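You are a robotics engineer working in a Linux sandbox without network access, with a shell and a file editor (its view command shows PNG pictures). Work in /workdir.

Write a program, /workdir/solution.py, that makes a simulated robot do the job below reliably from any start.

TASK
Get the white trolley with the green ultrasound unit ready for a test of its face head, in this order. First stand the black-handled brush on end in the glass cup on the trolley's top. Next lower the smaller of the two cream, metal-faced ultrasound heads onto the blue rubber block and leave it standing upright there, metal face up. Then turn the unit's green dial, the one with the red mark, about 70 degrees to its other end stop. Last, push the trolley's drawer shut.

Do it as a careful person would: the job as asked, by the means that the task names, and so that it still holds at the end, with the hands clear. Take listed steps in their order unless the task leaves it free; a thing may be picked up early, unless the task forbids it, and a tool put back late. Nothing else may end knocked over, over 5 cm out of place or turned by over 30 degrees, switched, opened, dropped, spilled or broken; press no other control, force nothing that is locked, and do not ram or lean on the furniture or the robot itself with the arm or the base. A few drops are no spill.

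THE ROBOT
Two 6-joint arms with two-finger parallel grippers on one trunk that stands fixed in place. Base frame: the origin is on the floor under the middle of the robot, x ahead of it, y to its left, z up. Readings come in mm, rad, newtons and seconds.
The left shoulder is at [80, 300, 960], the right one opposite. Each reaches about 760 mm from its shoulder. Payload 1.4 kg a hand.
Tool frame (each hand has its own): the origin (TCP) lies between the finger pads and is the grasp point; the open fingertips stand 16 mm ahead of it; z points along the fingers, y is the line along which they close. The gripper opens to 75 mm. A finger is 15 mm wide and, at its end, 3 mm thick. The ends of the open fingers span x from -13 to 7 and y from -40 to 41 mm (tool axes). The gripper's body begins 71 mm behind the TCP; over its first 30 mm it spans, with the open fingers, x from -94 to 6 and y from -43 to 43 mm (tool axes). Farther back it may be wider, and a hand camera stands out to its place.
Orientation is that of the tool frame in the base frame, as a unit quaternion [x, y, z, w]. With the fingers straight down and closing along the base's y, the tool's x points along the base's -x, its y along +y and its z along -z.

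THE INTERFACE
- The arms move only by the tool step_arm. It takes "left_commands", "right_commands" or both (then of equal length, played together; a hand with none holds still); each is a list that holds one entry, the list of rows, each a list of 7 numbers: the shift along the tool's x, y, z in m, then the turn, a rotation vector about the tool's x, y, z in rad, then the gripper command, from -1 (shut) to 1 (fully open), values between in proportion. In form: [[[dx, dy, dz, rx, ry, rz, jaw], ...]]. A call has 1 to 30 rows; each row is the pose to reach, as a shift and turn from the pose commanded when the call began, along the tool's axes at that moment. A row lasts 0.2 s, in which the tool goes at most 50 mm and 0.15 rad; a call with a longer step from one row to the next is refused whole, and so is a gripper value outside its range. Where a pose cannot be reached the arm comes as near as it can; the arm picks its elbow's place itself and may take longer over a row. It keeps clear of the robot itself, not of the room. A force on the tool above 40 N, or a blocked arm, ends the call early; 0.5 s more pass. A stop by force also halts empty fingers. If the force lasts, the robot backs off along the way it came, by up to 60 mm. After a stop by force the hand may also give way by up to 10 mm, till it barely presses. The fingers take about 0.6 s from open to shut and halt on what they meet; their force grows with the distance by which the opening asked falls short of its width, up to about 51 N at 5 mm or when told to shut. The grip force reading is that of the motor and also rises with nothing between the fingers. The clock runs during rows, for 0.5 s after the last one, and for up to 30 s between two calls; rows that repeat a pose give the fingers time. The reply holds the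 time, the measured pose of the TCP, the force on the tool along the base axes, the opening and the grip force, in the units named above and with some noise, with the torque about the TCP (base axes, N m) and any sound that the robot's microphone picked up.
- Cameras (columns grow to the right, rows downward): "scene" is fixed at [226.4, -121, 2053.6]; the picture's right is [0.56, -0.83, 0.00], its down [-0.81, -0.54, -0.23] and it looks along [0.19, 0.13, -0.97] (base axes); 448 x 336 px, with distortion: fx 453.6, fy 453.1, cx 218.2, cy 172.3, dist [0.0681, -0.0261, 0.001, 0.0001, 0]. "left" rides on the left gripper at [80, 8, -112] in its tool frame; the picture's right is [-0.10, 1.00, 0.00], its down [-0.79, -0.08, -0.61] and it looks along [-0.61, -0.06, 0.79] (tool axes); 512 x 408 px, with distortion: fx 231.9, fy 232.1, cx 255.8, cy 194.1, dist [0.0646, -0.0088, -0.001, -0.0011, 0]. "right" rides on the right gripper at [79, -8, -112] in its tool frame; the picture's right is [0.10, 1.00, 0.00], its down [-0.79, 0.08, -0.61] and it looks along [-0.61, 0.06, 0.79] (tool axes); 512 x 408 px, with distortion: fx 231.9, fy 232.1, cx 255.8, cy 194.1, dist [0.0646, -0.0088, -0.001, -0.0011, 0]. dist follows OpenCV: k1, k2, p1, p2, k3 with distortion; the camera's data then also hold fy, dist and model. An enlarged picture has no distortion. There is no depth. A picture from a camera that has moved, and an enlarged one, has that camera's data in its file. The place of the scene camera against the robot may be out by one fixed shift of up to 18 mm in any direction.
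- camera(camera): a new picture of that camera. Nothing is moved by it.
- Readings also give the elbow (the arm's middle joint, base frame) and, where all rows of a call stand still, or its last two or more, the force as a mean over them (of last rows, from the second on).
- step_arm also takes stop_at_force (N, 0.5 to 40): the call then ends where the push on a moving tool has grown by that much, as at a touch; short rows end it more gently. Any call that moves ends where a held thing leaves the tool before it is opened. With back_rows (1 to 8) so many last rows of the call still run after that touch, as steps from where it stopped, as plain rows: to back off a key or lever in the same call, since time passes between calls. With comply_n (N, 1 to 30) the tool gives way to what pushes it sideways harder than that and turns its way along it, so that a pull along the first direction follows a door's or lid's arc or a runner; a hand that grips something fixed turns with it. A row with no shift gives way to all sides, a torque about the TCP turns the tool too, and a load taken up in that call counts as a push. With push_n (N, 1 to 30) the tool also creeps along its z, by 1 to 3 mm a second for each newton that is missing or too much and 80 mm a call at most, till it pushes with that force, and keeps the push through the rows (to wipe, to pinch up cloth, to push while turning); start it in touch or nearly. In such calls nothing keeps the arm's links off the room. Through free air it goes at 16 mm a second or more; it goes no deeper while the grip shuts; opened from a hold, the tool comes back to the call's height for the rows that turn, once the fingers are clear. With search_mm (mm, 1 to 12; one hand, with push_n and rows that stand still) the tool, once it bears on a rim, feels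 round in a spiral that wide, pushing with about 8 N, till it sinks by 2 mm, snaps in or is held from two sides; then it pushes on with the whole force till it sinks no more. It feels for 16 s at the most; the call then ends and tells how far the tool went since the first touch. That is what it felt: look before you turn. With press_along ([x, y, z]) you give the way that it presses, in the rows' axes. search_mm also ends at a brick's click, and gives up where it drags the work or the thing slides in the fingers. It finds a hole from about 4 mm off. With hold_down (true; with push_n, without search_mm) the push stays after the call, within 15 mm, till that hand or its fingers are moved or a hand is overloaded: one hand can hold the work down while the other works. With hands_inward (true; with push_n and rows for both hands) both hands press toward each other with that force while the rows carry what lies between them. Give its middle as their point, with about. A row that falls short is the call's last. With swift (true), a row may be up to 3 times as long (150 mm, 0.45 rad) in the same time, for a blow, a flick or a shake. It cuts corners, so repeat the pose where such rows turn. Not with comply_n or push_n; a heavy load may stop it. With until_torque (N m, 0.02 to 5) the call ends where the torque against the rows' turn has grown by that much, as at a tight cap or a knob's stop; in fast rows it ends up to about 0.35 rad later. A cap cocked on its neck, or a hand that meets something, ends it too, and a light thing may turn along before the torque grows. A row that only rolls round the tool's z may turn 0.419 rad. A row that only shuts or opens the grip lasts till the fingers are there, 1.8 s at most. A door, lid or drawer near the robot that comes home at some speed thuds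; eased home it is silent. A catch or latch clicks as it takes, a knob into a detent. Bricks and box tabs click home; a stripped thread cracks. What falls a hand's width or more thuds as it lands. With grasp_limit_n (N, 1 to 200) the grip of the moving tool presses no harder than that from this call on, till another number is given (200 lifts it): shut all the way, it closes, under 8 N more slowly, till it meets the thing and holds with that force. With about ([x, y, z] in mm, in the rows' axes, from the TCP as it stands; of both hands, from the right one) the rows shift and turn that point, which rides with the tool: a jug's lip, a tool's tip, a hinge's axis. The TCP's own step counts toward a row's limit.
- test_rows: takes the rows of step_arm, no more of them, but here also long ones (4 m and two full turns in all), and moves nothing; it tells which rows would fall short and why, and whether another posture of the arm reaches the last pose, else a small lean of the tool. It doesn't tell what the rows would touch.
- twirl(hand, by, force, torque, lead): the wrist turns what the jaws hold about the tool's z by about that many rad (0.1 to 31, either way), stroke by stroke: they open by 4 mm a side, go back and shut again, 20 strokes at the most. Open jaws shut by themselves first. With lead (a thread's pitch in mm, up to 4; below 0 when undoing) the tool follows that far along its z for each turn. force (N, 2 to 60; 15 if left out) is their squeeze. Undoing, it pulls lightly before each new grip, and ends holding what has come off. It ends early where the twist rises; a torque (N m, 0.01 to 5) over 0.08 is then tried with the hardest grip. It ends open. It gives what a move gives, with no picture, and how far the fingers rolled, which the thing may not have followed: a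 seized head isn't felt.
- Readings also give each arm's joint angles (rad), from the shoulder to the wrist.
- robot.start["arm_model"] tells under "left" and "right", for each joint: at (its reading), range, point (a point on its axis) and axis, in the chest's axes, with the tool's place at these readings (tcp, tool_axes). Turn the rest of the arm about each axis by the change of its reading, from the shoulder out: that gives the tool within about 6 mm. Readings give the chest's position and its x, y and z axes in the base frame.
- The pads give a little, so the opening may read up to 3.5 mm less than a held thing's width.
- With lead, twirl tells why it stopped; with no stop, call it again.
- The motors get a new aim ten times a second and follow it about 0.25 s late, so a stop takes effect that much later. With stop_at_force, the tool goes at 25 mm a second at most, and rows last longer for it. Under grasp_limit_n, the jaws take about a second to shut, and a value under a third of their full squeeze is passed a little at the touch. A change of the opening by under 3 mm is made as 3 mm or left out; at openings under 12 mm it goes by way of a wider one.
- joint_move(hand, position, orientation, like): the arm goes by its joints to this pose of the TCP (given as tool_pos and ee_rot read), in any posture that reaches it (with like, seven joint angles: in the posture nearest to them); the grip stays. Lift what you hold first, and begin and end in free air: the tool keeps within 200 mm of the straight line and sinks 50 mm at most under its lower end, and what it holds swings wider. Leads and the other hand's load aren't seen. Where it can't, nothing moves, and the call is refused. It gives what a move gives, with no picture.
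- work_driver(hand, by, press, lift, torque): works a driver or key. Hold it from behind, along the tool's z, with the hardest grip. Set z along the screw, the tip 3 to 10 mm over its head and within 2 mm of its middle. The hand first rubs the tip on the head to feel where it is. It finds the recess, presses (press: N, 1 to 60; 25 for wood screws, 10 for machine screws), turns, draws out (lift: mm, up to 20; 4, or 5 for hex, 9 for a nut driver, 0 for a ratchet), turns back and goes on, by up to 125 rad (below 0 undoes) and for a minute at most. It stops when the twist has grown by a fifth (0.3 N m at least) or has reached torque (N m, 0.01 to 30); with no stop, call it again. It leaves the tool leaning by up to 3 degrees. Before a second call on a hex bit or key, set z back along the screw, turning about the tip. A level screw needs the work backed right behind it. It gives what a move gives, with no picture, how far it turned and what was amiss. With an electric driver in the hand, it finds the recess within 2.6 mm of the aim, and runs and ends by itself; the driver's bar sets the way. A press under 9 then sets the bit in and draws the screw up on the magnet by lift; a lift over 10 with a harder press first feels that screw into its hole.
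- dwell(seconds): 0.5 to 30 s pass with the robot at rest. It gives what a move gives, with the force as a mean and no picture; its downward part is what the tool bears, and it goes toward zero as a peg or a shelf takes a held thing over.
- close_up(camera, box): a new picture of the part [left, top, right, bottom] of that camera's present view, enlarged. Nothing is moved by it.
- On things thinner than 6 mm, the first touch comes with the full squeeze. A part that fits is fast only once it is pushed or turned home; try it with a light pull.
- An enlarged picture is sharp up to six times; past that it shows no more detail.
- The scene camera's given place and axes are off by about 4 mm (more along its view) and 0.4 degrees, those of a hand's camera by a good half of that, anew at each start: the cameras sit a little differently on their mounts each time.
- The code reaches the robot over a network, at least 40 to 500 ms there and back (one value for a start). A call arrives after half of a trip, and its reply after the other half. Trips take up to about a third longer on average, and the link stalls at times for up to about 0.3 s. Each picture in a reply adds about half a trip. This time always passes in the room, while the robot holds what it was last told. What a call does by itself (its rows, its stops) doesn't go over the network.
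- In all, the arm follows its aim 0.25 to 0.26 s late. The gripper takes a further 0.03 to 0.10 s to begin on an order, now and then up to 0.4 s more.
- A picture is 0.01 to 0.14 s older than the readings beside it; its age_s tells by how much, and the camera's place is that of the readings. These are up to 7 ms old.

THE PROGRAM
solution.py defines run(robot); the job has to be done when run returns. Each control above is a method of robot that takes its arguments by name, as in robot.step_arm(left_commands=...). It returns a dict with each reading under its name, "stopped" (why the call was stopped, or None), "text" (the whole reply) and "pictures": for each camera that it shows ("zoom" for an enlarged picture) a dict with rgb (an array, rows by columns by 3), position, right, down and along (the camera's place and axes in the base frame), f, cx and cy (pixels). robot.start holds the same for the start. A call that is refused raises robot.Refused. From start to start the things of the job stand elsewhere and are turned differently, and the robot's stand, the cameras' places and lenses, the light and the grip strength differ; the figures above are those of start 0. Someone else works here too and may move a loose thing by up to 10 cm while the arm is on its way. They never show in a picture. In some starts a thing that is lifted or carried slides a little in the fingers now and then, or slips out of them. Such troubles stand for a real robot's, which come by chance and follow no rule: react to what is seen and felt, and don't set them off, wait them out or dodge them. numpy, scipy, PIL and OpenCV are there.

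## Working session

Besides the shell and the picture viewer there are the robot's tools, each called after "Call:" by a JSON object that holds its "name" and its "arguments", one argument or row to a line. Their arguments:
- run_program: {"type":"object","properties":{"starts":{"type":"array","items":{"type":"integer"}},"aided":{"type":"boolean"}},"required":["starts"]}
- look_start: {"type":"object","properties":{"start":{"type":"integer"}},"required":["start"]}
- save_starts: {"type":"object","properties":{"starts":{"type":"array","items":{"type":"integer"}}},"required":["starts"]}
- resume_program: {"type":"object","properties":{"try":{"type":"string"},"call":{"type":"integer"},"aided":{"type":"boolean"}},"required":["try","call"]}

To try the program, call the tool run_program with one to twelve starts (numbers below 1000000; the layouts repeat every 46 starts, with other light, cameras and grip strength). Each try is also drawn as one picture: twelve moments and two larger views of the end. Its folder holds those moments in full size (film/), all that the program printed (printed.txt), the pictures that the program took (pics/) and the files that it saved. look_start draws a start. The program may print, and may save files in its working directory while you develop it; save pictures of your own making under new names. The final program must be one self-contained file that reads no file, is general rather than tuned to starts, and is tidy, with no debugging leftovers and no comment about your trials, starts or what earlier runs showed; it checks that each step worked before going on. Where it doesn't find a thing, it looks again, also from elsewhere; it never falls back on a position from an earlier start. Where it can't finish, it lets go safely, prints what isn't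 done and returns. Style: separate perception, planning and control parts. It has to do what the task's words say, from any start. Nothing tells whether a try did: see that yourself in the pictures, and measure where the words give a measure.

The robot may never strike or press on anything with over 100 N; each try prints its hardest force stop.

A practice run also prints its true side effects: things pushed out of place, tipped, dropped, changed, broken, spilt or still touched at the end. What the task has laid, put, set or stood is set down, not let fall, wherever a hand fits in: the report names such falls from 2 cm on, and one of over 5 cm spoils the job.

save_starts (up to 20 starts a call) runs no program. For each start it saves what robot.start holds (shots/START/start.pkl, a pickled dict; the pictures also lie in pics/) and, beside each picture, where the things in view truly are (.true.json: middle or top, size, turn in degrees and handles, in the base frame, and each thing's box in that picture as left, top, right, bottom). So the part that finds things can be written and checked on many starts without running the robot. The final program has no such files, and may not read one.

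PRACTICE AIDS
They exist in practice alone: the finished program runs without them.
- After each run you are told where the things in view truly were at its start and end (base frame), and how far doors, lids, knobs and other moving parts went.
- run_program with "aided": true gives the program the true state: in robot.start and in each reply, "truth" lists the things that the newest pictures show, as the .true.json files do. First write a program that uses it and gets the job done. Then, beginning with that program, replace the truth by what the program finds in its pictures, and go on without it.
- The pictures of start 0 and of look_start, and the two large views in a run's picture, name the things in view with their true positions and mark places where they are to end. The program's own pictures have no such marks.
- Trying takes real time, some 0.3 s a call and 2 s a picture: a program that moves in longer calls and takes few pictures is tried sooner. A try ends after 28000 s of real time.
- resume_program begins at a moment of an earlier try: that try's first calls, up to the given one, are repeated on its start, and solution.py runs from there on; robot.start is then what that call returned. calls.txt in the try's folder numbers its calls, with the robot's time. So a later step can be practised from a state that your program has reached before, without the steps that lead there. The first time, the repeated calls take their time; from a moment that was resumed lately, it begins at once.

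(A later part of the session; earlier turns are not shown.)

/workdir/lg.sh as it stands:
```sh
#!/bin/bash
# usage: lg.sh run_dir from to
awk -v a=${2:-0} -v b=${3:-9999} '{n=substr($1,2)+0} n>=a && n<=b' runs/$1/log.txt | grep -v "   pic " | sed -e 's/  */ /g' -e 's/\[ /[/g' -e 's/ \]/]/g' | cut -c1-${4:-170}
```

```bash
cd /workdir; ./lg.sh 017_start19 0 200 170 | grep -v "align\|plan_view\|settle" | head -150
```

```text
[0] TRUE mask brush ((47, 11, 770), 0, 0)
[0] TRUE stick cup ((-240, 201, 810), -90, 0)
[0] TRUE face ultrasound head ((-108, 14, 834), 23, 0)
[0] TRUE test block ((-230, 96, 783), -90, 0)
[0] TRUE ultrasound unit head dial 0.0
[0] TRUE white trolley drawer 100.0
[0] TRUE ultrasound unit start button -0.0
[4] TRUE ultrasound unit power button -0.0
[6] travel right at [-370.8 -686.2 1038.1] miss [0.2 0.1 -1.3] [0.1 -0.1 -0.2] w75.0 F[3.3 -0.4 2.] dq [0.1 0.1 0.4 0.4 0.1 -0.2] 4.4s
[8] travel left at [-130.5 -48.4 1041.3] miss [-0.4 0.5 0.2] [-0.1 0. -0.2] w75.0 F[-5.4 2.6 -3.8] dq [-0.1 -0.2 -0.2 0.1 -0.3 -0.3] 5.8s
[9] find_head Match(v[-106.18, 14.36] z765 s[99 99 109] f[99 90 60] e1854) 
[10] travel left at [-337.8 50.5 1057.9] miss [1.5 1.3 0.6] [0. -0.2 0.1] w75.0 F[2.4 0.1 2.3] dq [0.3 -0.2 -0.2 0.2 0.1 0.2] 4.5s
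[11] find_head Match(v[-106.02, 14.32] z765 s[99 99 123] f[98 84 62] e3982) 
[12] travel left at [-246.8 -168.6 925.4] miss [0.5 -1. 0.5] [-0.3 -0.1 -0.2] w75.0 F[-2.5 4.3 0.2] dq [0. -0.2 -0.1 0.5 -0.2 -0.3] 5.5s
[13] find_head Match(v[-106.28, 14.55] z765 s[99 99 123] f[99 85 61] e6329) 
[14] travel left at [-382.8 152.3 1038.8] miss [0. -0.8 -0.6] [-0.1 0. 0.1] w75.0 F[1. -0.9 -1.2] dq [-0.1 0. -0.1 -0.1 0. -0.2] 6.2s
[15] travel right at [-277.2 -126. 1034.8] miss [1.7 0.4 5.9] [0.6 -0.9 -0.] w75.0 F[-0.4 -1.2 0.3] dq [-0.1 -0.3 0.2 0.5 0.2 -0.3] 5.8s
[16] find_head Match(v[-106.8, 14.56] z765 s[99 99 123] f[98 83 59] e7754) 
[17] travel right at [-349.6 -178.3 967.] miss [-1.1 0.5 -2.7] [-0.2 0.3 0.1] w75.0 F[3. 2.4 0.4] dq [0.1 -0.3 0.1 0.1 0.1 -0.1] 6.8s
[18] find_head Match(v[-107.61, 14.59] z765 s[99 99 123] f[98 81 59] e9073) 2.6s
[19] travel right at [-51.9 -231.4 902.] miss [0.7 0.3 1.5] [0.1 -0.3 -0.3] w75.0 F[-8.5 -3.2 -0.4] dq [-0.1 -0.2 -0.1 -0.3 -0.3 -0.2] 6.2s
[20] find_head Match(v[-108.18, 14.35] z765 s[99 99 123] f[98 81 59] e10609) 3.0s
[20] find_head Match(v[-107.97, 14.32] z765 s[99 99 123] f[98 81 59] e10594) 3.1s
[20] find_block Match(v[-230.53, 94.98, 0.02] z765 s[99] f[95] e5788) 
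[20] find_cup Match(v[-240.53, 203.75] z765 s[99 86] f[91 97] e6352) 
[20] find_lying_brush Match(v[86.96, 11.61, 0.01] z770 s[99 99 99 72] f[96 67 81 83] e6159) 5.5s
[23] find_drawer Match(v[102.12] z708 s[99 96] f[50 97] e96) 
[24] travel right at [-122. -203.8 881.6] miss [-3.2 -2.9 -12.3] [-1.3 1.3 -0.3] w75.0 F[0.9 1. -0.8] dq [0.1 1.1 0.1 0.8 0.1 -0.4] 4.8s
[27] find_drawer Match(v[102.37] z708 s[99 99] f[85 99] e643) 
[30] find_lying_brush Match(v[87.52, 11.25, 6.28] z770 s[99 99 99 80] f[97 91 99 83] e2535) 
[30] plan_brush_shift None 
[31] travel right at [-364.2 -674.7 1039.7] miss [0.2 1.8 0.2] [0.2 0.2 0.] w75.0 F[1.9 0.8 1.4] dq [-0.3 -0.1 -0.2 0.3 0.1 0.3] 7.6s
[32] grip (28.0,) left at [-381. 153. 1038.7] w28.3 F[-0.7 -1. -1.8] 
[33] travel left at [-16.5 -15.7 854.4] miss [0.6 -3.2 5.3] [-0.1 -0.6 -0.] w28.3 F[0.8 0.2 1.1] dq [0.3 -0.5 0. -0. 0.2 0.2] 7.3s
[34] find_lying_brush Match(v[94.78, 12.3, 0.01] z770 s[99 99 99 56] f[98 75 93 82] e2574) 
[35] line left at [4.5 -1.5 803.] miss [0.3 -1. 2.6] [-0.1 -0.2 -0.2] w28.3 F[-9.4 1.7 1.] 3.9s
[36] find_lying_brush Match(v[102.11, 0.08, 6.28] z770 s[80 99 99 35] f[99 65 80 74] e1498) 
[36] PRINT Setback: the brush has been moved
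[40] find_lying_brush Match(v[97.78, -0.0, -0.01] z770 s[83 99 99 41] f[93 42 73 73] e1388) 
[40] plan_brush_shift None 
[41] grip (28.0,) left at [4.6 -1.5 803.1] w28.3 F[-7. 1.5 0.5] 4.6s
[42] travel left at [-16.8 -20.9 841.2] miss [-1.7 0.4 -5.6] [0.1 0.5 -0.] w28.3 F[5.7 -2.4 -1.3] dq [0. -0.3 0.5 0.4 -0. -0.] 5.5s
[43] find_lying_brush Match(v[93.37, 9.46, 0.0] z770 s[99 99 99 50] f[98 65 75 80] e2207) 
[44] line left at [-2.1 -1.7 801.] miss [-1.2 0.4 1.6] [-0. 0.1 -0.1] w28.3 F[-5.5 0.9 1.4] 3.3s
[45] find_lying_brush Match(v[90.67, 9.21, 6.3] z770 s[78 99 99 24] f[97 39 35 77] e1029) 
[45] PRINT Setback: the brush has been moved
[48] find_lying_brush Match(v[89.87, 9.4, 0.02] z770 s[76 99 99 48] f[96 54 59 76] e1157) 
[48] plan_brush_shift None 
[49] grip (28.0,) left at [-2.1 -1.7 800.9] w28.3 F[-6.9 1.7 1.7] 3.7s
[50] travel left at [-25.5 -10.2 840.5] miss [-3.2 0.4 -6.9] [0. 0.8 0.1] w28.3 F[6.7 -2.8 -1.9] dq [-0. -0.4 0.6 -0.1 0. 0.2] 4.7s
[51] find_lying_brush Match(v[92.8, 10.12, 0.01] z770 s[92 99 99 36] f[98 66 68 80] e1609) 
[52] line left at [-1. -0.9 801.8] miss [0.4 -0.5 2.2] [-0.3 0.1 0.] w28.3 F[-6.3 0.9 0.5] 3.6s
[53] find_lying_brush Match(v[90.33, 8.62, 0.01] z770 s[55 99 99 18] f[91 40 38 75] e719) 
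[53] PRINT Setback: the brush is not where it was
[56] find_lying_brush Match(v[88.89, 8.74, 0.01] z770 s[59 99 99 50] f[91 53 61 75] e870) 
[56] plan_brush_shift None 
[57] grip (28.0,) left at [-1. -0.9 801.9] w28.3 F[-6.7 0.6 0.8] 4.5s
[58] travel left at [-23.4 -11.1 842.5] miss [0. -0.2 -5.] [-0.2 0.4 -0.1] w28.3 F[5.8 -1. -0.7] dq [0.1 -0.6 -0.1 0.1 0.3 -0.] 4.4s
[59] find_lying_brush Match(v[91.93, 10.27, 0.02] z770 s[92 99 99 37] f[97 64 68 80] e1638) 
[60] line left at [-3. 0.7 802.] miss [-0.8 1.1 2.5] [-0.1 0.1 -0.1] w28.3 F[-6.8 1.2 1.4] 3.3s
[61] find_lying_brush Match(v[94.23, 6.71, 0.41] z770 s[67 65 0 34] f[68 32 55 47] e503) 
[61] PRINT Setback: the brush is not where it was
[64] find_lying_brush Match(v[89.84, 9.97, 0.05] z770 s[62 99 99 53] f[74 66 61 73] e564) 
[64] plan_brush_shift None 
[65] grip (28.0,) left at [-3. 0.7 802.] w28.3 F[-5.8 0.8 1.3] 4.0s
[66] travel left at [-23.1 -9.1 842.5] miss [-1.5 0.9 -5.3] [0.1 0.4 0.] w28.3 F[5.4 -1.9 -1.1] dq [0.1 -0.4 0.4 -0.3 0. -0.] 5.3s
[67] find_lying_brush Match(v[91.32, 10.43, 6.3] z770 s[92 99 99 37] f[98 60 75 80] e1651) 
[68] line left at [-2.3 2. 801.9] miss [0.5 0. 2.4] [-0.1 -0.2 0.] w28.3 F[-5.8 0.8 2.1] 4.0s
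[69] find_lying_brush Match(v[50.49, 24.94, 0.93] z770 s[71 0 0 40] f[68 0 0 41] e620) 
[69] PRINT Setback: the brush is not where it was
[72] find_lying_brush Match(v[87.39, 9.86, 0.45] z770 s[99 99 99 79] f[67 79 19 44] e420) 
[73] travel left at [-381.8 159. 1039.1] miss [-1.3 -1.3 -0.3] [0. -0. 0.] w28.3 F[4.6 0.4 3.3] dq [-0.2 0.4 0.4 -0.1 -0.1 -0.2] 10.6s
[74] travel right at [-178.1 -73.4 934.8] miss [-1.9 0.2 2.1] [0.2 -0.2 -0.] w75.0 F[-6.4 -13.1 -2.1] dq [0.2 -0.6 -0.7 0.4 0.2 0.1] 6.9s
[79] find_lying_brush Match(v[88.15, 10.52, -0.0] z770 s[99 99 99 80] f[99 87 93 82] e1404) 
[79] plan_brush_shift None 
[80] travel right at [-363.9 -677.3 1038.8] miss [-1.1 -0.4 -0.6] [0.2 0.4 0.1] w75.0 F[3.1 -1.1 2.] dq [0.2 -0.1 -0. 0.3 0.1 0.3] 8.2s
[81] grip (28.0,) left at [-381.8 158.4 1038.8] w28.3 F[2.8 -0.4 1.4] 
[82] travel left at [-17. -12.6 851.1] miss [-0.5 0.6 2.1] [0. -0.1 0.] w28.3 F[-6.9 1.6 0.9] dq [-0. -0.6 -0.7 0.3 0. -0.1] 7.4s
[83] find_lying_brush Match(v[93.73, 9.97, 0.01] z770 s[99 99 99 51] f[99 74 94 80] e2340) 
[87] line left at [3.4 -2. 798.5] miss [0.2 0.8 -1.9] [0.1 0.2 0.1] w28.3 F[3.4 -1.9 -0.3] 8.3s
[88] find_lying_brush Match(v[106.62, 1.72, 6.28] z770 s[98 99 99 38] f[99 64 83 74] e1628) 
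[88] PRINT Setback: the brush has been moved
[92] find_lying_brush Match(v[107.74, 1.67, -0.0] z770 s[98 99 99 44] f[93 54 68 70] e1476) 
[92] plan_brush_shift None 
[93] grip (28.0,) left at [3.4 -2. 798.4] w28.3 F[1.7 -0.9 -1.3] 3.2s
[94] travel left at [-6.7 -26.9 838.7] miss [-1. 0.9 -6.1] [0.2 0.7 -0.2] w28.3 F[6.6 -2.7 -1.8] dq [0.1 -0.6 0.1 0.1 -0.2 0.2] 4.5s
[95] find_lying_brush Match(v[92.43, 11.57, 0.01] z770 s[99 99 99 51] f[98 67 73 80] e2318) 
[95] PRINT Setback: the brush has been moved
[98] find_lying_brush Match(v[91.77, 11.44, 6.29] z770 s[99 99 99 55] f[98 71 79 79] e2205) 
[98] plan_brush_shift None 
[99] grip (28.0,) left at [-6.6 -25.2 838.3] w28.3 F[6.4 -2.2 -1.3] 3.4s
[100] travel left at [-11.7 -11.6 849.7] miss [1. 1.6 0.6] [0. -0.1 0.2] w28.3 F[-7. 1.6 -0.1] dq [0.2 0.3 0.7 0.3 -0. -0.] 4.9s
[101] find_lying_brush Match(v[95.19, 8.2, 6.28] z770 s[99 86 99 50] f[98 86 97 81] e2401) 
[103] line left at [6.1 -1.9 798.7] miss [1.6 1.6 -1.8] [-0.4 -0.5 -0.1] w28.3 F[2. -2.2 -1.6] 4.7s
[104] find_lying_brush Match(v[98.3, 4.81, 6.28] z770 s[99 99 99 45] f[99 42 84 76] e1882) 
[105] line left at [13.3 -7.3 793.7] miss [0.9 -4.6 12.1] [0. -0.7 -0.6] w28.3 F[-5.5 -0.9 3.6] 4.8s
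[106] TRUE mask brush ((48, 13, 770), -2, 0)
[106] grip (15,) left at [15.3 -6.1 789.7] w15.2 F[3.2 -2.9 2.5] 
[107] TRUE mask brush ((48, 14, 770), -3, 0)
[107] line left at [18.7 -6.2 789.8] miss [6.2 -3.4 19.2] [0.2 -2.2 -0.3] w15.2 F[-6.7 0. 4.5] 3.1s
[108] TRUE mask brush ((51, 19, 772), 3, 32)
[108] grip (0, 35) left at [21.1 -6.6 791.3] w8.1 F[-4.2 0.1 4.9] 2.8s
[109] TRUE mask brush ((19, 0, 820), 2, 31)
[109] line left at [-6.6 -17.7 838.9] miss [-0.2 1.2 -10.1] [0. 0.4 -0.1] w8.1 F[12. -2.8 -1.7] 6.0s
[109] pinch_brush bd1 Plan(c8.3 clr7 p[6. 3.1 783.6] z[49.7 43.6 -75.]) 33.4s
[110] TRUE mask brush ((-205, -36, 915), -76, 70)
[111] TRUE mask brush ((-270, 216, 980), -18, 87)
[111] travel left at [-266.4 203. 1014.3] miss [0.1 -0.1 -1.9] [0. 0.4 0.1] w8.1 F[0.9 -0.6 1.5] dq [-0. 0.4 -0.1 -0.2 -0.1 -0.1] 19.3s
[113] find_held Match(v[9.12, 0.1, 3.94, 0.05] z1059 s[60 13 79 23] f[90 0 1 71] e1094) 
[113] find_cup Match(v[-239.68, 203.21] z765 s[99 62] f[81 97] e327) 
[114] TRUE mask brush ((-268, 206, 978), -30, 84)
[114] travel left at [-265. 194.3 1011.7] miss [-0.1 0.4 -0.3] [-0.1 0.1 0.2] w8.1 F[-0.5 0.4 -1.3] dq [-0.1 -0.2 0.2 0.3 0.1 0.2] 5.8s
[116] find_held Match(v[0.01, 0.01, 0.15, -0.0] z1055 s[61 14 99 22] f[93 0 4 72] e1204) 
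[116] find_cup Match(v[-239.72, 198.89] z765 s[99 54] f[90 91] e322) 
[117] TRUE mask brush ((-261, 195, 865), -29, 84)
[117] line left at [-256.5 183.3 899.8] miss [-0.5 -1. -2.3] [-0.1 -0. 0.1] w8.1 F[0.5 0.2 1.4] 9.6s
[118] TRUE mask brush ((-258, 209, 848), -47, 81)
[118] grip (28.0,) left at [-256.6 183.6 899.8] w28.1 F[0.3 0.3 1.2] 
[119] line left at [-264.2 136.7 936.3] miss [-0.8 -0.4 -0.7] [-0.3 0.1 -0.3] w28.1 F[0.3 0.8 -2.4] 3.0s
[121] find_standing_brush Match(v[19.44, -11.99, -0.33, 0.28] z933 s[99 99 99 78] f[92 59 25 74] e3378) 
[124] find_head Match(v[-91.84, 9.83] z765 s[99 99 121] f[91 74 54] e2137) 
[125] travel left at [-382.5 158.6 1040.4] miss [-1.1 -1. 1.] [0.1 -0.1 0.2] w28.1 F[-0.7 -0.3 -2.8] dq [-0.2 0.3 -0.1 0.2 -0.1 0.4] 5.3s
[126] travel right at [-193. -147.6 1021.4] miss [-2.1 0.6 1.3] [0.2 -0. 0.4] w75.0 F[-5.4 -5.6 -2.2] dq [0.1 -0.6 -0.8 0.4 0.3 -0.2] 4.8s
[131] find_head Match(v[-106.72, 13.54] z765 s[99 99 130] f[99 86 62] e3328) 
[131] plan_head Move(c1.7 left Plan(c1.2 clr13 p[-107.4 12.4 878.2] z[41. 70.9 -57.4]) Plan(c0.5 clr13 p[-261.9 40.6 957.2] z[41. 70.9 -57.4])) 
[132] travel right at [-364.6 -677.4 1038.8] miss [-1.9 0.1 -0.6] [-0. 0.2 0.] w75.0 F[2.9 -0.8 1.9] dq [0.1 0.2 0.3 0.1 0.1 0.1] 6.1s
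[133] grip (70.0,) left at [-383. 158.1 1041.3] w70.2 F[1. 0.5 -0.5] 
[134] travel left at [-140.9 -49.4 929.1] miss [1.3 -1.5 2.2] [-0.3 -0.5 -0.1] w70.2 F[-3.2 3.2 0.9] dq [0.1 -0.3 0.1 0.3 -0.1 -0.] 7.2s
[135] find_head Match(v[-103.12, 14.72] z765 s[94 99 109] f[99 88 60] e3037) 
[136] line left at [-121.2 -15.8 904.2] miss [-0.2 0.4 1.9] [0.1 -0.3 0.] w70.2 F[-0.3 -0.4 1.4] 2.8s
[137] find_head Match(v[-101.9, 16.37] z765 s[92 99 104] f[99 93 60] e3322) 
[138] line left at [-102.3 15.9 879.] miss [0.2 0.6 0.9] [0.1 -0. -0.1] w70.2 F[-0.6 -1.2 2.] 2.8s
[139] TRUE face ultrasound head ((-110, 15, 834), 23, 2)
[139] grip (0, 35) left at [-103.1 15.8 875.9] w48.8 F[0.8 -0.4 1.2] 2.7s
[140] TRUE face ultrasound head ((-114, 15, 889), 23, 1)
[140] line left at [-106.3 15.2 930.3] miss [-2.4 -0.5 -10.9] [-0.2 1.8 -0.3] w48.8 F[-0.4 0.6 -2.8] 4.0s
[141] find_held Match(v[1.07, 0.33, -5.53, -0.01] z819 s[85 73 65] f[99 97 56] e1998) 
[142] TRUE face ultrasound head ((-119, 14, 888), 22, 1)
[143] TRUE face ultrasound head ((-119, 13, 899), 22, 2)
[143] line left at [-113.3 13.9 940.9] miss [-2.5 -1.1 -0.3] [-0.1 0.4 -0.] w48.8 F[-5. 3.5 -4.6] 6.5s
[144] TRUE face ultrasound head ((-241, 94, 899), 23, 1)
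[145] TRUE face ultrasound head ((-235, 93, 901), 22, 3)
[145] line left at [-230.2 93.3 942.9] miss [1. -0.6 1.7] [-0.3 -0.6 -0.2] w48.8 F[-1.3 1. -1.2] 9.5s
[146] travel right at [-173.4 -114.1 982.] miss [1.9 -0.3 3.6] [0.5 -0.5 0.1] w75.0 F[-4.9 -4.3 -0.7] dq [-0.2 -0. 0.4 -0.1 0.3 0.4] 9.1s
[149] find_held Match(v[2.64, 1.22, -7.5, -0.03] z832 s[95 40 76] f[93 18 63] e1052) 
[149] find_held Match(v[2.39, -0.59, -7.69, -0.01] z832 s[95 71 79] f[96 68 67] e4270) 2.0s
[149] find_block Match(v[-227.87, 93.0, -0.01] z765 s[93] f[94] e1801) 
[149] review_head off 5.8 lean 1.0 6.7s
[150] TRUE face ultrasound head ((-234, 90, 870), 22, 4)
[150] line left at [-228.2 91.8 911.7] miss [1.8 -1.6 5.9] [-0.2 -0.9 -0.] w48.8 F[0.2 0.6 2.2] 10.1s
```

```bash
cd /workdir && ./lg.sh 017_start24 0 200 170 | grep -v "align\|plan_view\|settle" | head -90
```

```text
[0] TRUE mask brush ((-10, 11, 770), 6, 0)
[0] TRUE stick cup ((-225, 195, 810), 180, 0)
[0] TRUE face ultrasound head ((-190, 11, 834), -90, 0)
[0] TRUE test block ((-230, 96, 783), -90, 0)
[0] TRUE ultrasound unit head dial 0.0
[0] TRUE white trolley drawer 100.0
[0] TRUE ultrasound unit power button -0.0
[0] TRUE ultrasound unit start button -0.0
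[6] travel right at [-386.2 -669.3 1038.6] miss [-0.3 1. -0.8] [0.1 -0. 0.] w75.1 F[2.1 0.2 1.6] dq [-0.1 0.2 0.3 0.1 0. -0.1] 4.4s
[8] travel left at [-130.6 -49.3 1042.5] miss [-0.1 -0.4 1.3] [-0.2 -0.3 0.1] w75.1 F[-5.2 1.7 -3.7] dq [0. -0.3 -0.3 0.3 -0.1 0.1] 5.8s
[9] find_head Match(v[-189.28, 11.55] z765 s[99 99 108] f[99 76 64] e2023) 
[10] travel left at [-340.5 49.3 1058.4] miss [-0.6 -0.1 1.3] [-0. -0.3 0.] w75.1 F[2.2 0. 1.9] dq [0. 0.3 0. -0. 0. -0.] 4.5s
[11] find_head Match(v[-189.5, 11.86] z765 s[99 99 114] f[98 80 63] e3894) 
[12] travel left at [-98.4 -43.1 963.2] miss [-0.3 -0.7 2.4] [-0.4 -0.1 -0.2] w75.1 F[-3.7 2.8 0.5] dq [-0. -0.4 -0. -0.1 -0.4 0.1] 10.6s
[13] find_head Match(v[-190.06, 11.46] z765 s[99 99 114] f[95 81 65] e5600) 
[14] travel left at [-378.8 159.1 1039.5] miss [-1. -1.4 0.1] [-0.2 0. 0.1] w75.1 F[0.3 -0.8 -0.2] dq [-0.1 0.2 0.1 0.2 0.1 0.3] 8.8s
[15] travel right at [-129.3 -313.7 962.1] miss [-0.2 0.8 1.1] [-0.1 0.2 -0.1] w75.1 F[-4.3 -1.9 -0.1] dq [0.1 -0. 0.3 -0.4 -0.2 0.2] 4.0s
[16] find_head Match(v[-190.09, 11.45] z765 s[99 99 120] f[97 82 66] e7452) 2.0s
[17] travel right at [-308.4 -90.7 942.7] miss [-1.7 -0.5 -3.9] [-0.5 0.3 -0.] w75.1 F[2.7 3.6 -1.1] dq [0.2 -0.2 0.1 -0.3 0.2 0.1] 5.4s
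[18] find_head Match(v[-189.54, 11.03] z765 s[99 99 120] f[97 85 64] e9390) 2.5s
[19] travel right at [-85.3 -118.5 922.5] miss [1.5 -2. 3.7] [-0.1 -0.3 -0.3] w75.1 F[-6.6 -5.7 -1.2] dq [0.1 -0.3 0.2 0.3 0.3 0.1] 6.5s
[20] find_head Match(v[-189.53, 10.99] z765 s[99 99 120] f[98 86 64] e12034) 3.0s
[20] find_head Match(v[-189.54, 10.91] z765 s[99 99 120] f[98 86 64] e12032) 3.0s
[20] find_block Match(v[-229.73, 94.85, -0.0] z765 s[90] f[94] e4772) 
[20] find_cup Match(v[-223.78, 197.24] z765 s[99 79] f[88 98] e5542) 
[20] find_lying_brush Match(v[30.53, 15.06, 0.1] z770 s[99 99 99 74] f[97 84 92 83] e9696) 4.6s
[23] find_drawer Match(v[101.99] z708 s[99 99] f[95 99] e151) 
[26] find_lying_brush Match(v[30.76, 15.59, 0.1] z770 s[99 99 99 80] f[97 94 98 81] e2778) 2.0s
[26] plan_brush_shift None 
[27] travel right at [-385.8 -679.7 1040.1] miss [0.5 -0.1 0.7] [-0.5 -0.1 0.] w75.1 F[3.6 -0.2 2.3] dq [-0.3 0.1 -0. -0.1 0.5 -0.2] 8.1s
[28] grip (28.0,) left at [-380.9 157.2 1039.1] w28.6 F[1.8 0.2 0.2] 
[29] travel left at [-60.6 -13.2 856.4] miss [1.9 1.6 5.2] [0.3 -0.4 0.1] w28.6 F[-3.1 0.3 1.] dq [0.1 0.8 2.7 1.5 0.4 -0.1] 7.0s
[30] find_lying_brush Match(v[30.12, 13.7, 0.1] z770 s[99 99 99 57] f[99 85 98 82] e2965) 
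[31] TRUE mask brush ((83, 33, 770), 6, 0)
[31] line left at [-55.4 -4.3 801.8] miss [-0.4 0.6 0.6] [0. 0. 0.1] w28.6 F[-0.4 0. 0.9] 3.9s
[32] find_lying_brush Match(v[118.49, 33.22, 0.1] z770 s[99 99 99 42] f[84 49 72 73] e1371) 
[32] PRINT Setback: the brush has been moved
[36] find_lying_brush Match(v[121.52, 35.63, 0.1] z770 s[99 99 99 79] f[94 72 83 78] e1843) 
[36] plan_brush_shift None 
[37] grip (28.0,) left at [-55.6 -4.5 801.5] w28.6 F[-0.7 -0.2 0.9] 4.0s
[38] travel left at [9. 13.5 840.9] miss [-2. 0.3 -7.1] [0.3 0.7 0.1] w28.6 F[4.4 0.1 -1.6] dq [-0.1 -0.6 0.3 0.2 -0.3 -0.] 5.9s
[39] find_lying_brush Match(v[120.94, 36.58, 6.4] z770 s[99 99 99 49] f[98 70 76 80] e2275) 
[41] line left at [29.5 21.1 801.7] miss [1.6 0.4 2.3] [-0.2 -0.6 0.4] w28.6 F[-4.8 0.4 0.8] 5.3s
[42] find_lying_brush Match(v[117.55, 37.06, 0.11] z770 s[99 99 99 40] f[94 54 67 75] e1762) 
[43] line left at [32.6 23. 783.6] miss [2.1 -0.9 3.] [-0.2 -0.4 -0.] w28.6 F[-6.4 0.8 1.3] 3.4s
[44] grip (15,) left at [33.4 22.8 782.9] w14.6 F[-2.6 -0.3 1.2] 
[45] TRUE mask brush ((83, 33, 770), 7, 0)
[45] line left at [33.7 22.6 780.8] miss [3.3 -1.3 11.2] [0.1 -0.9 -0.1] w14.6 F[1.8 -2.3 5.5] 2.5s
[46] TRUE mask brush ((84, 31, 772), 7, 15)
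[46] grip (0, 35) left at [34.5 22.8 780.2] w8.1 F[-3.3 -0.6 4.5] 2.2s
[47] TRUE mask brush ((53, 22, 825), 7, 15)
[47] line left at [5. 14. 836.8] miss [-2.2 0.2 -11.1] [0.2 0.9 -0.1] w8.1 F[7. 0. -1.9] 5.3s
[47] pinch_brush bd1 Plan(c3.2 clr12 p[34.3 23.1 782.6] z[61.9 26.4 -74.]) 32.9s
[48] TRUE mask brush ((-211, 6, 998), -34, 54)
[49] TRUE mask brush ((-251, 209, 963), -26, 81)
[49] travel left at [-263.1 207. 1012.2] miss [1.1 -0.4 -1.9] [-0.1 0.1 -0.1] w8.1 F[-0.6 -1.3 0.9] dq [-0.1 0.3 0.1 0.2 -0.1 0.1] 21.3s
[51] find_held Match(v[-0.62, -1.71, 4.92, 0.0] z1043 s[46 99 99 31] f[85 68 97 74] e827) 
[51] find_cup Match(v[-231.03, 221.21] z765 s[83 32] f[60 98] e533) 
[52] TRUE mask brush ((-259, 231, 968), -27, 81)
[52] travel left at [-270.8 229.1 1017.6] miss [0.1 0.3 -1.] [-0.1 0.4 0.1] w8.1 F[3.9 -0.2 0.9] dq [0.1 -0.3 -0.3 -0.4 0.1 -0.1] 6.3s
[54] find_held Match(v[-0.96, 0.02, -0.1, -0.0] z1048 s[44 99 99 32] f[85 67 99 70] e777) 
[54] find_cup Match(v[-235.21, 245.24] z765 s[92 48] f[55 90] e404) 
[57] find_cup Match(v[-234.54, 247.27] z765 s[92 46] f[51 91] e405) 
[58] travel right at [-300. 30.3 948.] miss [-2. 0.5 2.2] [0.2 0.1 0.3] w75.1 F[-2.4 -3.2 0.] dq [0.1 -0.3 -0.1 -0. 0.3 0.1] 12.0s
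[61] find_cup Match(v[-215.46, 211.41] z765 s[99 29] f[88 91] e2345) 
[62] travel right at [-388.7 -679.5 1039.5] miss [-1.6 1.1 0.1] [-0.2 -0.1 0.] w75.1 F[3.1 0.9 1.9] dq [-0.2 0.5 0.4 -0. 0.2 -0.2] 11.9s
[63] TRUE mask brush ((-293, 234, 929), 14, 21)
[64] TRUE mask brush ((-252, 188, 983), 45, 86)
[65] TRUE mask brush ((-242, 209, 971), -4, 104)
[65] travel left at [-261.3 217.4 1016.4] miss [-0.3 -0.4 -1.1] [-0.1 -0.2 0.1] w8.1 F[-1.2 0.6 0.9] dq [-0. -0.1 0.6 0.8 -0.2 -0.3] 32.0s
[67] find_held Match(v[-1.3, 1.86, -5.99, 0.03] z1056 s[99 99 99 77] f[83 78 97 76] e913) 
[67] find_cup Match(v[-176.52, -6.0] z765 s[34 78] f[0 99] e542) 
[71] find_cup Match(v[-224.88, 202.91] z765 s[74 8] f[82 98] e339) 
[71] PRINT Setback: the left arm cannot go straight there
[71] PRINT Setback: the left arm cannot go straight there
[71] PRINT Setback: the left arm cannot go straight there
[71] PRINT Setback: the left arm cannot go straight there
[71] PRINT Setback: the left arm cannot go straight there
[71] PRINT Setback: the left arm cannot go straight there
[71] PRINT Setback: the left arm cannot go straight there
[71] PRINT Stopped: no attempt worked. Not done: stand the brush in the cup; set the face head on the block; turn the dial; shut the drawer
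[72] TRUE mask brush ((-310, -88, 988), 56, 57)
[73] TRUE mask brush ((42, 4, 842), 7, 15)
[74] TRUE mask brush ((55, 23, 838), 7, 15)
[74] travel left at [6.4 14.2 848.9] miss [-0.9 0.3 1.] [0. -0.1 -0.1] w8.1 F[1. 0.1 0.4] dq [0. -0.5 -0.8 -0.5 0. 0.1] 29.8s
[75] TRUE mask brush ((78, 32, 787), 7, 15)
[75] line left at [29.5 23.9 796.7] miss [-0.9 -0. 2.1] [-0.2 0. -0.] w8.1 F[-7.7 0.4 0.7] 3.4s
[76] TRUE mask brush ((79, 33, 772), 7, 15)
[76] line left at [30.6 24.4 782.] miss [0.1 0.5 3.3] [-0.2 -0.2 0.1] w8.1 F[0.8 -0.2 2.1] 3.3s
[77] TRUE mask brush ((79, 35, 770), 7, 0)
```

```bash
cd /workdir && ./lg.sh 017_start19 150 200 170 | grep -v "plan_view\|settle" | tail -42; ./lg.sh 017_start19 28 60 170 | grep  "align\|find_ly"; grep "pic " runs/017_start19/log.txt | sed -n 20,40p
```

```text
[153] grip (70.0,) left at [-228.3 91.8 910.6] w69.7 F[-0.9 0.5 1.7] 8.0s
[154] TRUE face ultrasound head ((-230, 88, 870), 23, 0)
[154] line left at [-258.2 39.1 958.4] miss [2.3 -0.2 5.2] [-0.2 -1.5 0.] w69.7 F[0.1 0.6 -2.2] 4.1s
[155] align n126 f0.63 [0. -0. -0.1] [-0.3 0. 0.5]
[157] find_head Match(v[-228.05, 84.19] z801 s[99 99 120] f[96 85 68] e6234) 
[159] find_dial Match(v[0.42, 0.13, -0.16] z853 s[99 99] f[99 58] e147) 
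[160] travel left at [-384. 157.8 1039.6] miss [-0.9 -0.8 0.2] [-0.2 -0.3 0.1] w69.7 F[0.1 -0.9 -1.7] dq [0.1 0.4 -0.3 -0.1 0.3 -0.] 7.3s
[162] travel right at [11.3 -70.8 906.1] miss [2. -2. 5.7] [0.3 -0.5 -0.2] w75.0 F[-5.7 -4.9 2.] dq [0.1 -0.5 -0.4 0.5 0. -0.1] 9.3s
[163] align n29 f0.34 [-0.1 -0. 0.] [-0.2 -0. 0.1]
[165] align n24 f0.17 [-0.1 0. 0.] [-0.1 -1.1 -0.8]
[167] find_dial Match(v[23.55, 10.42, -0.23] z863 s[99 99] f[90 67] e209) 
[168] travel right at [-362.4 -675.4 1037.3] miss [-1. 2.5 -2.1] [0.3 0.2 -0.1] w75.0 F[2.9 0.4 2.1] dq [-0.3 0.2 0.6 -0.1 0.1 -0.4] 7.0s
[169] travel left at [2. -63.6 921.1] miss [-0.7 0.1 2.6] [-0.1 -0.1 -0.3] w69.7 F[-5.4 2.3 1.5] dq [-0. -0.7 -0.7 0.2 -0.3 0.1] 8.3s
[170] align n119 f0.69 [0.1 -0. 0.4] [-1.2 1.3 0.6]
[172] align n10 f0.33 [0.1 0. 0.] [0.1 0.1 0.3]
[174] find_dial Match(v[1.35, 1.43, 1.74] z854 s[99 99] f[99 59] e236) 
[175] travel left at [-384.3 158.3 1040.4] miss [-0.5 -0.3 1.] [-0. -0. -0.1] w69.7 F[2. 0.2 2.1] dq [-0. 0.1 -0.2 0.2 0. -0.1] 8.9s
[176] align n32 f0.37 [-0.1 -0. -0.] [-0.3 -0.5 -0.2]
[179] find_dial Match(v[0.13, -0.35, -0.76] z853 s[99 99] f[99 99] e28) 
[179] plan_dial None 
[179] plan_dial None 
[179] plan_dial_rub Plan(c3.0 clr4 p[110.7 11.1 892.7] z[94.5 20.8 -25.3]) 
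[179] plan_dial_rub None 
[180] grip (36.0,) left at [-385.7 157.7 1039.5] w35.4 F[1.9 0.8 1.4] 3.4s
[181] travel left at [104.6 11.2 869.3] miss [1.4 0.1 4.6] [-0.1 -0.6 0.] w35.4 F[-3.4 0.1 1.] dq [0. -0.2 0.2 0.2 -0. -0.] 8.0s
[182] align n16 f0.17 [-0. -0.1 -0.] [0.2 -0.3 0.4]
[186] line left at [140. 23.8 851.7] miss [-0.8 -2.3 -2.9] [-0.2 0.2 -0.2] w35.4 F[-7.6 0.6 0.6] 10.8s
[187] TRUE ultrasound unit head dial 0.2
[187] line left at [151.5 13.8 866.] miss [-5.5 -12.3 -14.3] [0.1 2.8 -1.2] w35.4 F[-9.2 -1.6 1.2] 10.6s
[188] line left at [110.2 10.1 882.5] miss [-0.5 -1. -10.3] [0.4 1.2 -0.] w35.4 F[8.4 -1. -1.9] 9.1s
[189] align n13 f0.14 [0. -0. 0.] [0. 0.1 0.2]
[192] find_dial Match(v[8.11, -3.76, 0.44] z849 s[99 99] f[97 66] e314) 
[193] travel left at [24.6 -15.9 953.1] miss [-0.9 1.1 -4.9] [0.2 0.5 0.] w35.4 F[8.4 -0.5 1.9] dq [-0.1 -0.2 0.4 -0.2 -0. -0.1] 3.0s
[194] align n99 f0.76 [0.1 -0.3 -0.] [0.3 -0. 1.9]
[197] find_dial Match(v[1.77, -0.08, -0.22] z853 s[99 99] f[99 75] e264) 
[197] plan_dial None 
[197] plan_dial None 
[197] plan_dial_rub None 
[197] plan_dial_rub None 
[197] PRINT Stopped: the dial is out of reach. Not done: turn the dial; shut the drawer
[198] travel left at [-385.4 157.9 1038.3] miss [-0.3 -0.3 -1.1] [-0.2 0.1 0.1] w35.4 F[1.5 0. 1.4] dq [0.1 -0.1 0.2 -0. 0.2 -0.] 7.9s
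[198] PRINT calls 198 pics 110 622s
[30] find_lying_brush Match(v[87.52, 11.25, 6.28] z770 s[99 99 99 80] f[97 91 99 83] e2535) 
[34] align n36 f0.36 [0. 0.1 0.] [-0.7 -0.2 -1.4]
[34] find_lying_brush Match(v[94.78, 12.3, 0.01] z770 s[99 99 99 56] f[98 75 93 82] e2574) 
[36] align n12 f0.16 [0. 0. 0.] [-0.1 0. -0.1]
[36] find_lying_brush Match(v[102.11, 0.08, 6.28] z770 s[80 99 99 35] f[99 65 80 74] e1498) 
[38] align n0 f0.00 [0. -0. 0.] [0. 0. 0.]
[40] find_lying_brush Match(v[97.78, -0.0, -0.01] z770 s[83 99 99 41] f[93 42 73 73] e1388) 
[43] align n23 f0.22 [0.1 0.1 0.1] [-0. 1.5 -0.2]
[43] find_lying_brush Match(v[93.37, 9.46, 0.0] z770 s[99 99 99 50] f[98 65 75 80] e2207) 
[45] align n4 f0.05 [0.1 -0. 0.1] [0.3 2.5 0.3]
[45] find_lying_brush Match(v[90.67, 9.21, 6.3] z770 s[78 99 99 24] f[97 39 35 77] e1029) 
[48] find_lying_brush Match(v[89.87, 9.4, 0.02] z770 s[76 99 99 48] f[96 54 59 76] e1157) 
[51] align n13 f0.15 [0.1 0. 0.] [0. 1.6 -0.2]
[51] find_lying_brush Match(v[92.8, 10.12, 0.01] z770 s[92 99 99 36] f[98 66 68 80] e1609) 
[53] align n5 f0.07 [0.1 -0. 0.] [0.3 2.7 0.2]
[53] find_lying_brush Match(v[90.33, 8.62, 0.01] z770 s[55 99 99 18] f[91 40 38 75] e719) 
[56] find_lying_brush Match(v[88.89, 8.74, 0.01] z770 s[59 99 99 50] f[91 53 61 75] e870) 
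[59] align n15 f0.16 [0.1 0.1 0.] [-0.2 1.6 -1.]
[59] find_lying_brush Match(v[91.93, 10.27, 0.02] z770 s[92 99 99 37] f[97 64 68 80] e1638) 
[37]    pic 20 left [16, 5, 474, 370]
[38]    pic 21 right [0, 0, 512, 408]
[39]    pic 22 right [303, 241, 455, 362]
[40]    pic 23 scene [207, 176, 355, 287]
[43]    pic 24 left [0, 0, 512, 408]
[45]    pic 25 left [0, 0, 512, 408]
[46]    pic 26 left [16, 0, 490, 377]
[47]    pic 27 right [307, 240, 461, 363]
[48]    pic 28 scene [204, 173, 352, 284]
[51]    pic 29 left [0, 0, 512, 408]
[53]    pic 30 left [0, 0, 512, 408]
[54]    pic 31 left [20, 0, 491, 375]
[55]    pic 32 right [307, 240, 461, 363]
[56]    pic 33 scene [205, 173, 352, 284]
[59]    pic 34 left [0, 0, 512, 408]
[61]    pic 35 left [0, 0, 512, 408]
[62]    pic 36 left [19, 0, 488, 373]
[63]    pic 37 right [307, 240, 461, 363]
[64]    pic 38 scene [205, 173, 352, 283]
[67]    pic 39 left [0, 0, 512, 408]
[69]    pic 40 left [0, 0, 512, 408]
```

```bash
cd /workdir && cat src/3_views.py
```

```text
# ======================================================================================================================
# Perception: pictures, and where their camera stands against the trolley
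# ======================================================================================================================

class Picture:
    """An undistorted picture. Colour is held as log brightness, greenness and blueness."""

    def __init__(self, data):
        self.f, self.centre = data['f'], np.array([data['cx'], data['cy']])
        self.size = np.array(data['rgb'].shape[1::-1])
        self.given = given_pose(data)
        red, green, blue = np.moveaxis(np.log(cv2.GaussianBlur(data['rgb'].astype(np.float32), (0, 0), 0.7) + 12), 2, 0)
        self.colour = np.dstack([(red + green + blue) / 3, green - (red + blue) / 2, blue - red])
        self.cover = np.full(red.shape, 1e4, np.float32)
        self.pose = None

    def project(self, points, camera=None):
        """Pixels and depths of points."""
        local = carry(inverse(self.pose if camera is None else camera), points)
        return local[..., :2] / np.maximum(local[..., 2:], 1.) * self.f + self.centre, local[..., Z]

    def rays(self, pixels, camera):
        return np.concatenate([(pixels - self.centre) / self.f, np.ones_like(pixels[..., :1])], -1) @ camera[:3, :3].T

    def conceal(self, camera, balls, hulls=()):
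        """Notes the depth of what stands in the way: balls, and convex hulls close to the camera."""
        pixels, depths = self.project(balls[:, :3], camera)
        layer = np.full_like(self.cover, 1e4)
        for k in np.argsort(-depths):
            slant = np.hypot(1, length(pixels[k] - self.centre) / self.f)
            if depths[k] > balls[k, 3] + 10 and np.abs(pixels[k]).max() < 5000:
                radius = balls[k, 3] * self.f / depths[k] * slant + 2
                cv2.circle(layer, pixels[k].astype(int).tolist(), int(radius), float(depths[k]), -1)
        for hull in hulls:
            outline = cv2.convexHull(np.clip(self.project(hull, camera)[0], -8000, 8000).astype(np.int32))
            cv2.fillConvexPoly(layer, outline, 0.)
            cv2.polylines(layer, [outline], True, 0., int(self.f / 35) + 1)
        self.cover = np.minimum(self.cover, layer)


def given_pose(data):
    axes = np.stack([data['right'], data['down'], data['along']], 1)
    return pose(Rotation.from_matrix(axes).as_matrix(), data['position'])


def sample(image, pixels, smooth=True):
    """Values of an image at pixels; zero outside it."""
    flat = pixels.reshape(-1, 2).astype(np.float32)
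    padded = np.concatenate([flat, np.zeros((1024 - len(flat) % 1024, 2), np.float32)]).reshape(-1, 1024, 2)
    values = cv2.remap(image, padded, None, cv2.INTER_LINEAR if smooth else cv2.INTER_NEAREST)
    return values.reshape((-1,) + image.shape[2:])[:len(flat)].reshape(pixels.shape[:-1] + image.shape[2:])


def box_outline(box, rounding, eye, step):
    """Points of a rounded box's outline as seen from the eye, each with its direction and outward normal."""
    low, high = np.array(box[::2], float) + rounding, np.array(box[1::2], float) - rounding
    pieces = [np.zeros((0, 3, 3))]
    for axis in (X, Y, Z):
        across, count = [(axis + 1) % 3, (axis + 2) % 3], int((high[axis] - low[axis]) / step)
        for corner in grid((-1, 1), (-1, 1)):
            centre = np.where(corner > 0, high[across], low[across])
            to_eye = eye[across] - centre
            for side in (-1, 1):
                angle = np.arctan2(to_eye[1], to_eye[0]) + side * np.arccos(min(rounding / length(to_eye), 1))
                normal = np.array([np.cos(angle), np.sin(angle)])
                if count > 0 and (normal * corner > 0).all():
                    piece = np.zeros((count, 3, 3))
                    piece[:, 0, axis] = low[axis] + (np.arange(count) + .5) * (high[axis] - low[axis]) / count
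                    piece[:, 0, across], piece[:, 1, axis], piece[:, 2, across] = centre + rounding * normal, 1, normal
                    pieces.append(piece)
    return np.concatenate(pieces)


def knob_outline(front, depth, radius, eye):
    """The outline of a round knob that stands out from the panel."""
    angle = np.arange(16) * np.pi / 8
    normal = vectors(np.cos(angle), 0, np.sin(angle))
    points = front + radius * normal + np.outer(normal @ (eye - front) > 0, (0, depth, 0))
    return np.stack([points, np.cross(normal, (0, 1, 0)), normal], 1)


def landmarks(eye, step):
    """The trolley's edges that show from the eye, and the colour step that each should have from outside in."""
    board = box_outline(BOARD, 1, eye, step)
    parts = [(box_outline(UNIT, 12.8, eye, step), (0, 8, 0)),
             (box_outline(PANEL, 0, eye, step), (1, -5, 0)),
             (box_outline(SCREEN, 0, eye, step), (-0.8, 0, 0)),
             (board[(board[:, 0, Y] < 0) & (board[:, 1, X] > 0)], (3, 0, 0)),
             (knob_outline(DIAL, 18.5, DIAL_RADIUS, eye), (-0.6, 2, 0)),
             (knob_outline(BUTTONS[0], 3.2, 10.5, eye), (-0.6, 2, 0))]
    edges = np.concatenate([outline for outline, _ in parts])
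    contrast = np.concatenate([np.tile(colour, (len(outline), 1)) for outline, colour in parts])
    solids = np.array([UNIT, BOARD, MONITOR] + RAILS + POSTS) + [5, -5] * 3
    shown = ray_entry(eye, edges[:, 0] - eye, solids).min(1) > 1
    return edges[shown], contrast[shown].astype(np.float32)


class Edges:
    """The trolley's landmarks as one picture should show them from a camera pose."""

    def __init__(self, picture, camera, step=8., margin=60):
        edges, contrast = landmarks(camera[:3, 3], step)
        pixels, depth = picture.project(edges[:, 0], camera)
        along, outward = (picture.project(edges[:, 0] + edges[:, k], camera)[0] - pixels for k in (1, 2))
        normal = unit(along[:, ::-1] * (1, -1))
        keep = (depth > 30) & (pixels > -margin).all(1) & (pixels < picture.size + margin).all(1)
        self.picture, self.camera = picture, camera
        self.points, self.contrast = edges[keep, 0], contrast[keep]
        self.pixels, self.depth = pixels[keep], depth[keep]
        self.normal = (normal * np.sign((normal * outward).sum(1, keepdims=True)))[keep]
        self.share = np.minimum(length(along)[keep] * step / 6, 1)

    def scores(self, cameras, gap):
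        """How well the edges show for each of many camera poses near this one."""
        pixels, depth = self.picture.project(self.points, cameras)
        inner, outer = pixels - gap * self.normal, pixels + gap * self.normal
        step = ((sample(self.picture.colour, inner) - sample(self.picture.colour, outer)) * self.contrast).sum(-1)
        shown = np.minimum(sample(self.picture.cover, inner), sample(self.picture.cover, outer)) > depth
        return (np.clip(step - 0.15, -0.15, 0.6) * shown) @ self.share

    def offsets(self, reach):
        """For each edge point: pixels to the nearest fitting colour step, its clearness, and whether it is in view."""
        steps = np.arange(-reach - 3, reach + 4)
        line = self.pixels[:, None] + steps[:, None] * self.normal[:, None]
        along = self.normal[:, None, ::-1] * (1.5, -1.5)
        colour = np.mean([sample(self.picture.colour, line + k * along) for k in (-1, 0, 1)], 0)
        level = (colour * self.contrast[:, None]).sum(-1)
        free = np.all([sample(self.picture.cover, line + k * along, False) > self.depth[:, None] for k in (-2, 2)], 0)
        fall = (level[:, :-4] + level[:, 1:-3] - level[:, 3:-1] - level[:, 4:]) / 2
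        free = free[:, :-6] & free[:, 3:-3] & free[:, 6:]
        middle = fall[:, 1:-1]
        peaks = free & (middle >= fall[:, :-2]) & (middle > fall[:, 2:]) & (middle > 0.2)
        merit = peaks * np.minimum(middle, 0.8 + 0.1 * middle) * np.exp(-0.5 * (steps[3:-3] / reach) ** 2)
        best, rows = merit.argmax(1), np.arange(len(merit))
        before, peak, after = fall[rows, best], fall[rows, best + 1], fall[rows, best + 2]
        offset = best - reach + np.clip(0.5 * (before - after) / np.minimum(before - 2 * peak + after, -1e-6), -1, 1)
        return offset, peaks[rows, best] * np.clip((peak - 0.2) / 0.4, 0, 1), free[:, reach]

    def slopes(self):
        """Pixels that each edge moves outward for a nudge of the camera."""
        sideways = (self.normal * (self.pixels - self.picture.centre)).sum(1) / self.picture.f
        pull = self.picture.f / self.depth[:, None] * np.c_[self.normal, -sideways] @ self.camera[:3, :3].T
        return np.c_[np.cross(pull, self.points - self.camera[:3, 3]), -pull]


def align(picture, guess, doubt, rng):
    """Fits the camera's pose to the trolley's edges, given a guess and its covariance.

    Returns the pose, the information that the edges gave, and the count and share of edge points that fit."""
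    edges = Edges(picture, guess, 12.)
    change, root = np.zeros(6), np.linalg.cholesky(doubt)
    if len(edges.points) < 15:
        return guess, np.zeros((6, 6)), 0, 0.
    blur = np.median(length(edges.slopes() @ root))
    if blur > 3:
        for scale, gap in ((1.2, 5), (0.5, 4), (0.2, 3)):
            tries = change + rng.normal(size=(2500, 6)) @ root.T * scale
            change = tries[edges.scores(nudged(guess, tries), gap).argmax()]
    prior = np.linalg.inv(doubt)
    for reach in (12, 9, 7, 5, 4, 3, 3) if blur > 3 else (6, 4, 3, 3):
        edges = Edges(picture, nudged(guess, change))
        offset, clear, shown = edges.offsets(reach)
        slopes, step = edges.slopes(), np.zeros(6)
        for spread in np.geomspace(reach / 2, max(reach / 6, 0.6), 6):
            weight = clear * edges.share / ((1 + ((offset - slopes @ step) / spread) ** 2) * (1.2 + spread)) ** 2
            information = slopes.T @ (slopes * weight[:, None])
            step = np.linalg.solve(information + prior, slopes.T @ (weight * offset) - prior @ change)
        change = change + step
    fitting = edges.share @ ((clear > 0.1) & (np.abs(offset - slopes @ step) < 1.2))
    return nudged(guess, change), information, fitting, fitting / max(edges.share @ shown, 1)


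def guess_trolley(picture):
    """Likely poses of the trolley in the base frame, best first: its outline is tried around each green patch."""
    green = picture.colour[..., 1] > np.median(picture.colour[..., 1]) + 0.07
    _, _, stats, middles = cv2.connectedComponentsWithStats(cv2.erode(green.astype(np.uint8), np.ones((3, 3))))
    middle, eye, found = np.reshape(UNIT, (3, 2)).mean(1), picture.given[:3, 3], []
    for patch in 1 + np.argsort(-stats[1:, cv2.CC_STAT_AREA])[:3]:
        ray = picture.rays(middles[patch], picture.given)
        depth = (middle[Z] + 30 - eye[Z]) / min(ray[Z], -1e-3)
        spots = (eye + depth * ray)[:2] + grid(*[np.arange(-220, 221, 20)] * 2)
        if length(spots).min() > 1200:
            continue
        for yaw in np.arange(0, 360, 5) * DEG:
            frames = shift(*spots.T) @ spin(Z, yaw) @ shift(-middle[X], -middle[Y])
            cameras = inverse(frames) @ picture.given
            edges = Edges(picture, cameras[len(spots) // 2], 24.)
            scores = edges.scores(cameras, max(14 * picture.f / depth, 2.5))
            found.append((scores.max(), frames[scores.argmax()]))
    return [frame for _, frame in sorted(found, key=lambda entry: -entry[0])[:3]]


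class Calibration:
    """Estimates the trolley's pose, the cameras' mounts and what the joint readings miss, from aligned pictures."""
    TROLLEY, SCENE = slice(0, 3), slice(3, 9)
    ARMS = {'left': slice(9, 33), 'right': slice(33, 57)}
    ARM_MEAN = np.r_[np.zeros(6), [0, 0.05, 0.1, 0.4, 0.3, 0], [-0.12] + [-0.04] * 5, np.zeros(6)] * DEG
    ARM_SPREAD = np.r_[[2.6 * DEG] * 5, 3.5 * DEG, np.array([1e-3, 0.1, 0.15, 0.4, 0.6, 0.6]) * DEG, [0.08 * DEG] * 6,
                       [0.25 * DEG] * 3, [2.2] * 3]
    NOISE = np.diag([0.12 * DEG] * 3 + [0.7] * 3) ** 2

    def __init__(self, trolley, arms, mounts):
        self.arms, self.mounts, self.records = arms, mounts, []
        place = [trolley[X, 3], trolley[Y, 3], np.arctan2(trolley[Y, X], trolley[X, X])]
        self.mean = np.r_[place, np.zeros(6), self.ARM_MEAN, self.ARM_MEAN]
        self.spread = np.r_[20, 20, 3 * DEG, [0.4 * DEG] * 3, [11] * 3, self.ARM_SPREAD, self.ARM_SPREAD]
        self.state, self.root = self.mean.copy(), np.diag(self.spread)

    def trolley(self, state=None):
        x, y, yaw = (self.state if state is None else state)[..., self.TROLLEY].T
        return shift(x, y) @ spin(Z, yaw)

    def offsets(self, side):
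        return self.state[self.ARMS[side]][:6]

    def bias(self, side, q, way=0., state=None):
        """What to add to joint readings: offset, bending under the arm's weight, and play after moving that way."""
        own = (self.state if state is None else state)[..., self.ARMS[side]]
        return own[..., :6] + own[..., 6:12] * self.arms[side].weight(q) + own[..., 12:18] * way

    def mount(self, side, state=None):
        return nudged(self.mounts[side], (self.state if state is None else state)[..., self.ARMS[side]][..., 18:])

    def camera(self, name, q, way, state):
        if name == 'scene':
            placed = nudged(self.mounts[name], state[..., self.SCENE])
        else:
            placed = self.arms[name].tool(q + self.bias(name, q, way, state)) @ self.mount(name, state)
        return inverse(self.trolley(state)) @ placed

    def linearised(self, name, q, way):
        states = self.state + 1e-3 * np.r_[np.zeros((1, len(self.state))), np.diag(self.spread)]
        cameras = self.camera(name, q, way, states)
        return cameras[0], difference(cameras[1:], cameras[0]).T / (1e-3 * self.spread)

    def predict(self, name, q=None, way=None):
        """A camera's pose in the trolley's frame, and its covariance."""
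        camera, slopes = self.linearised(name, q, way)
        return camera, slopes @ self.root @ self.root.T @ slopes.T + 2 * self.NOISE

    def add(self, name, q, way, camera, information):
        """Takes in one aligned picture; pictures that disagree with the rest count for little."""
        information = information @ np.linalg.inv(np.eye(6) + self.NOISE @ information)
        self.records = [r for r in self.records if r[0] != name or (q is not None and np.abs(r[1] - q).max() > 1e-3)]
        self.records.append((name, q, way, camera, information))
        for round_ in range(4):
            matrix, pull = np.diag(self.spread ** -2.), (self.mean - self.state) / self.spread ** 2
            for name, q, way, camera, information in self.records:
                expected, slopes = self.linearised(name, q, way)
                miss = difference(camera, expected)
                trust = 1 / (1 + miss @ information @ miss / 20) if round_ > 1 else 1
                matrix += trust * slopes.T @ information @ slopes
                pull += trust * slopes.T @ information @ miss
            scaled = np.linalg.inv(matrix * np.outer(self.spread, self.spread))
            self.state = self.state + self.spread * (scaled @ (self.spread * pull))
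        self.root = self.spread[:, None] * np.linalg.cholesky((scaled + scaled.T) / 2)
```

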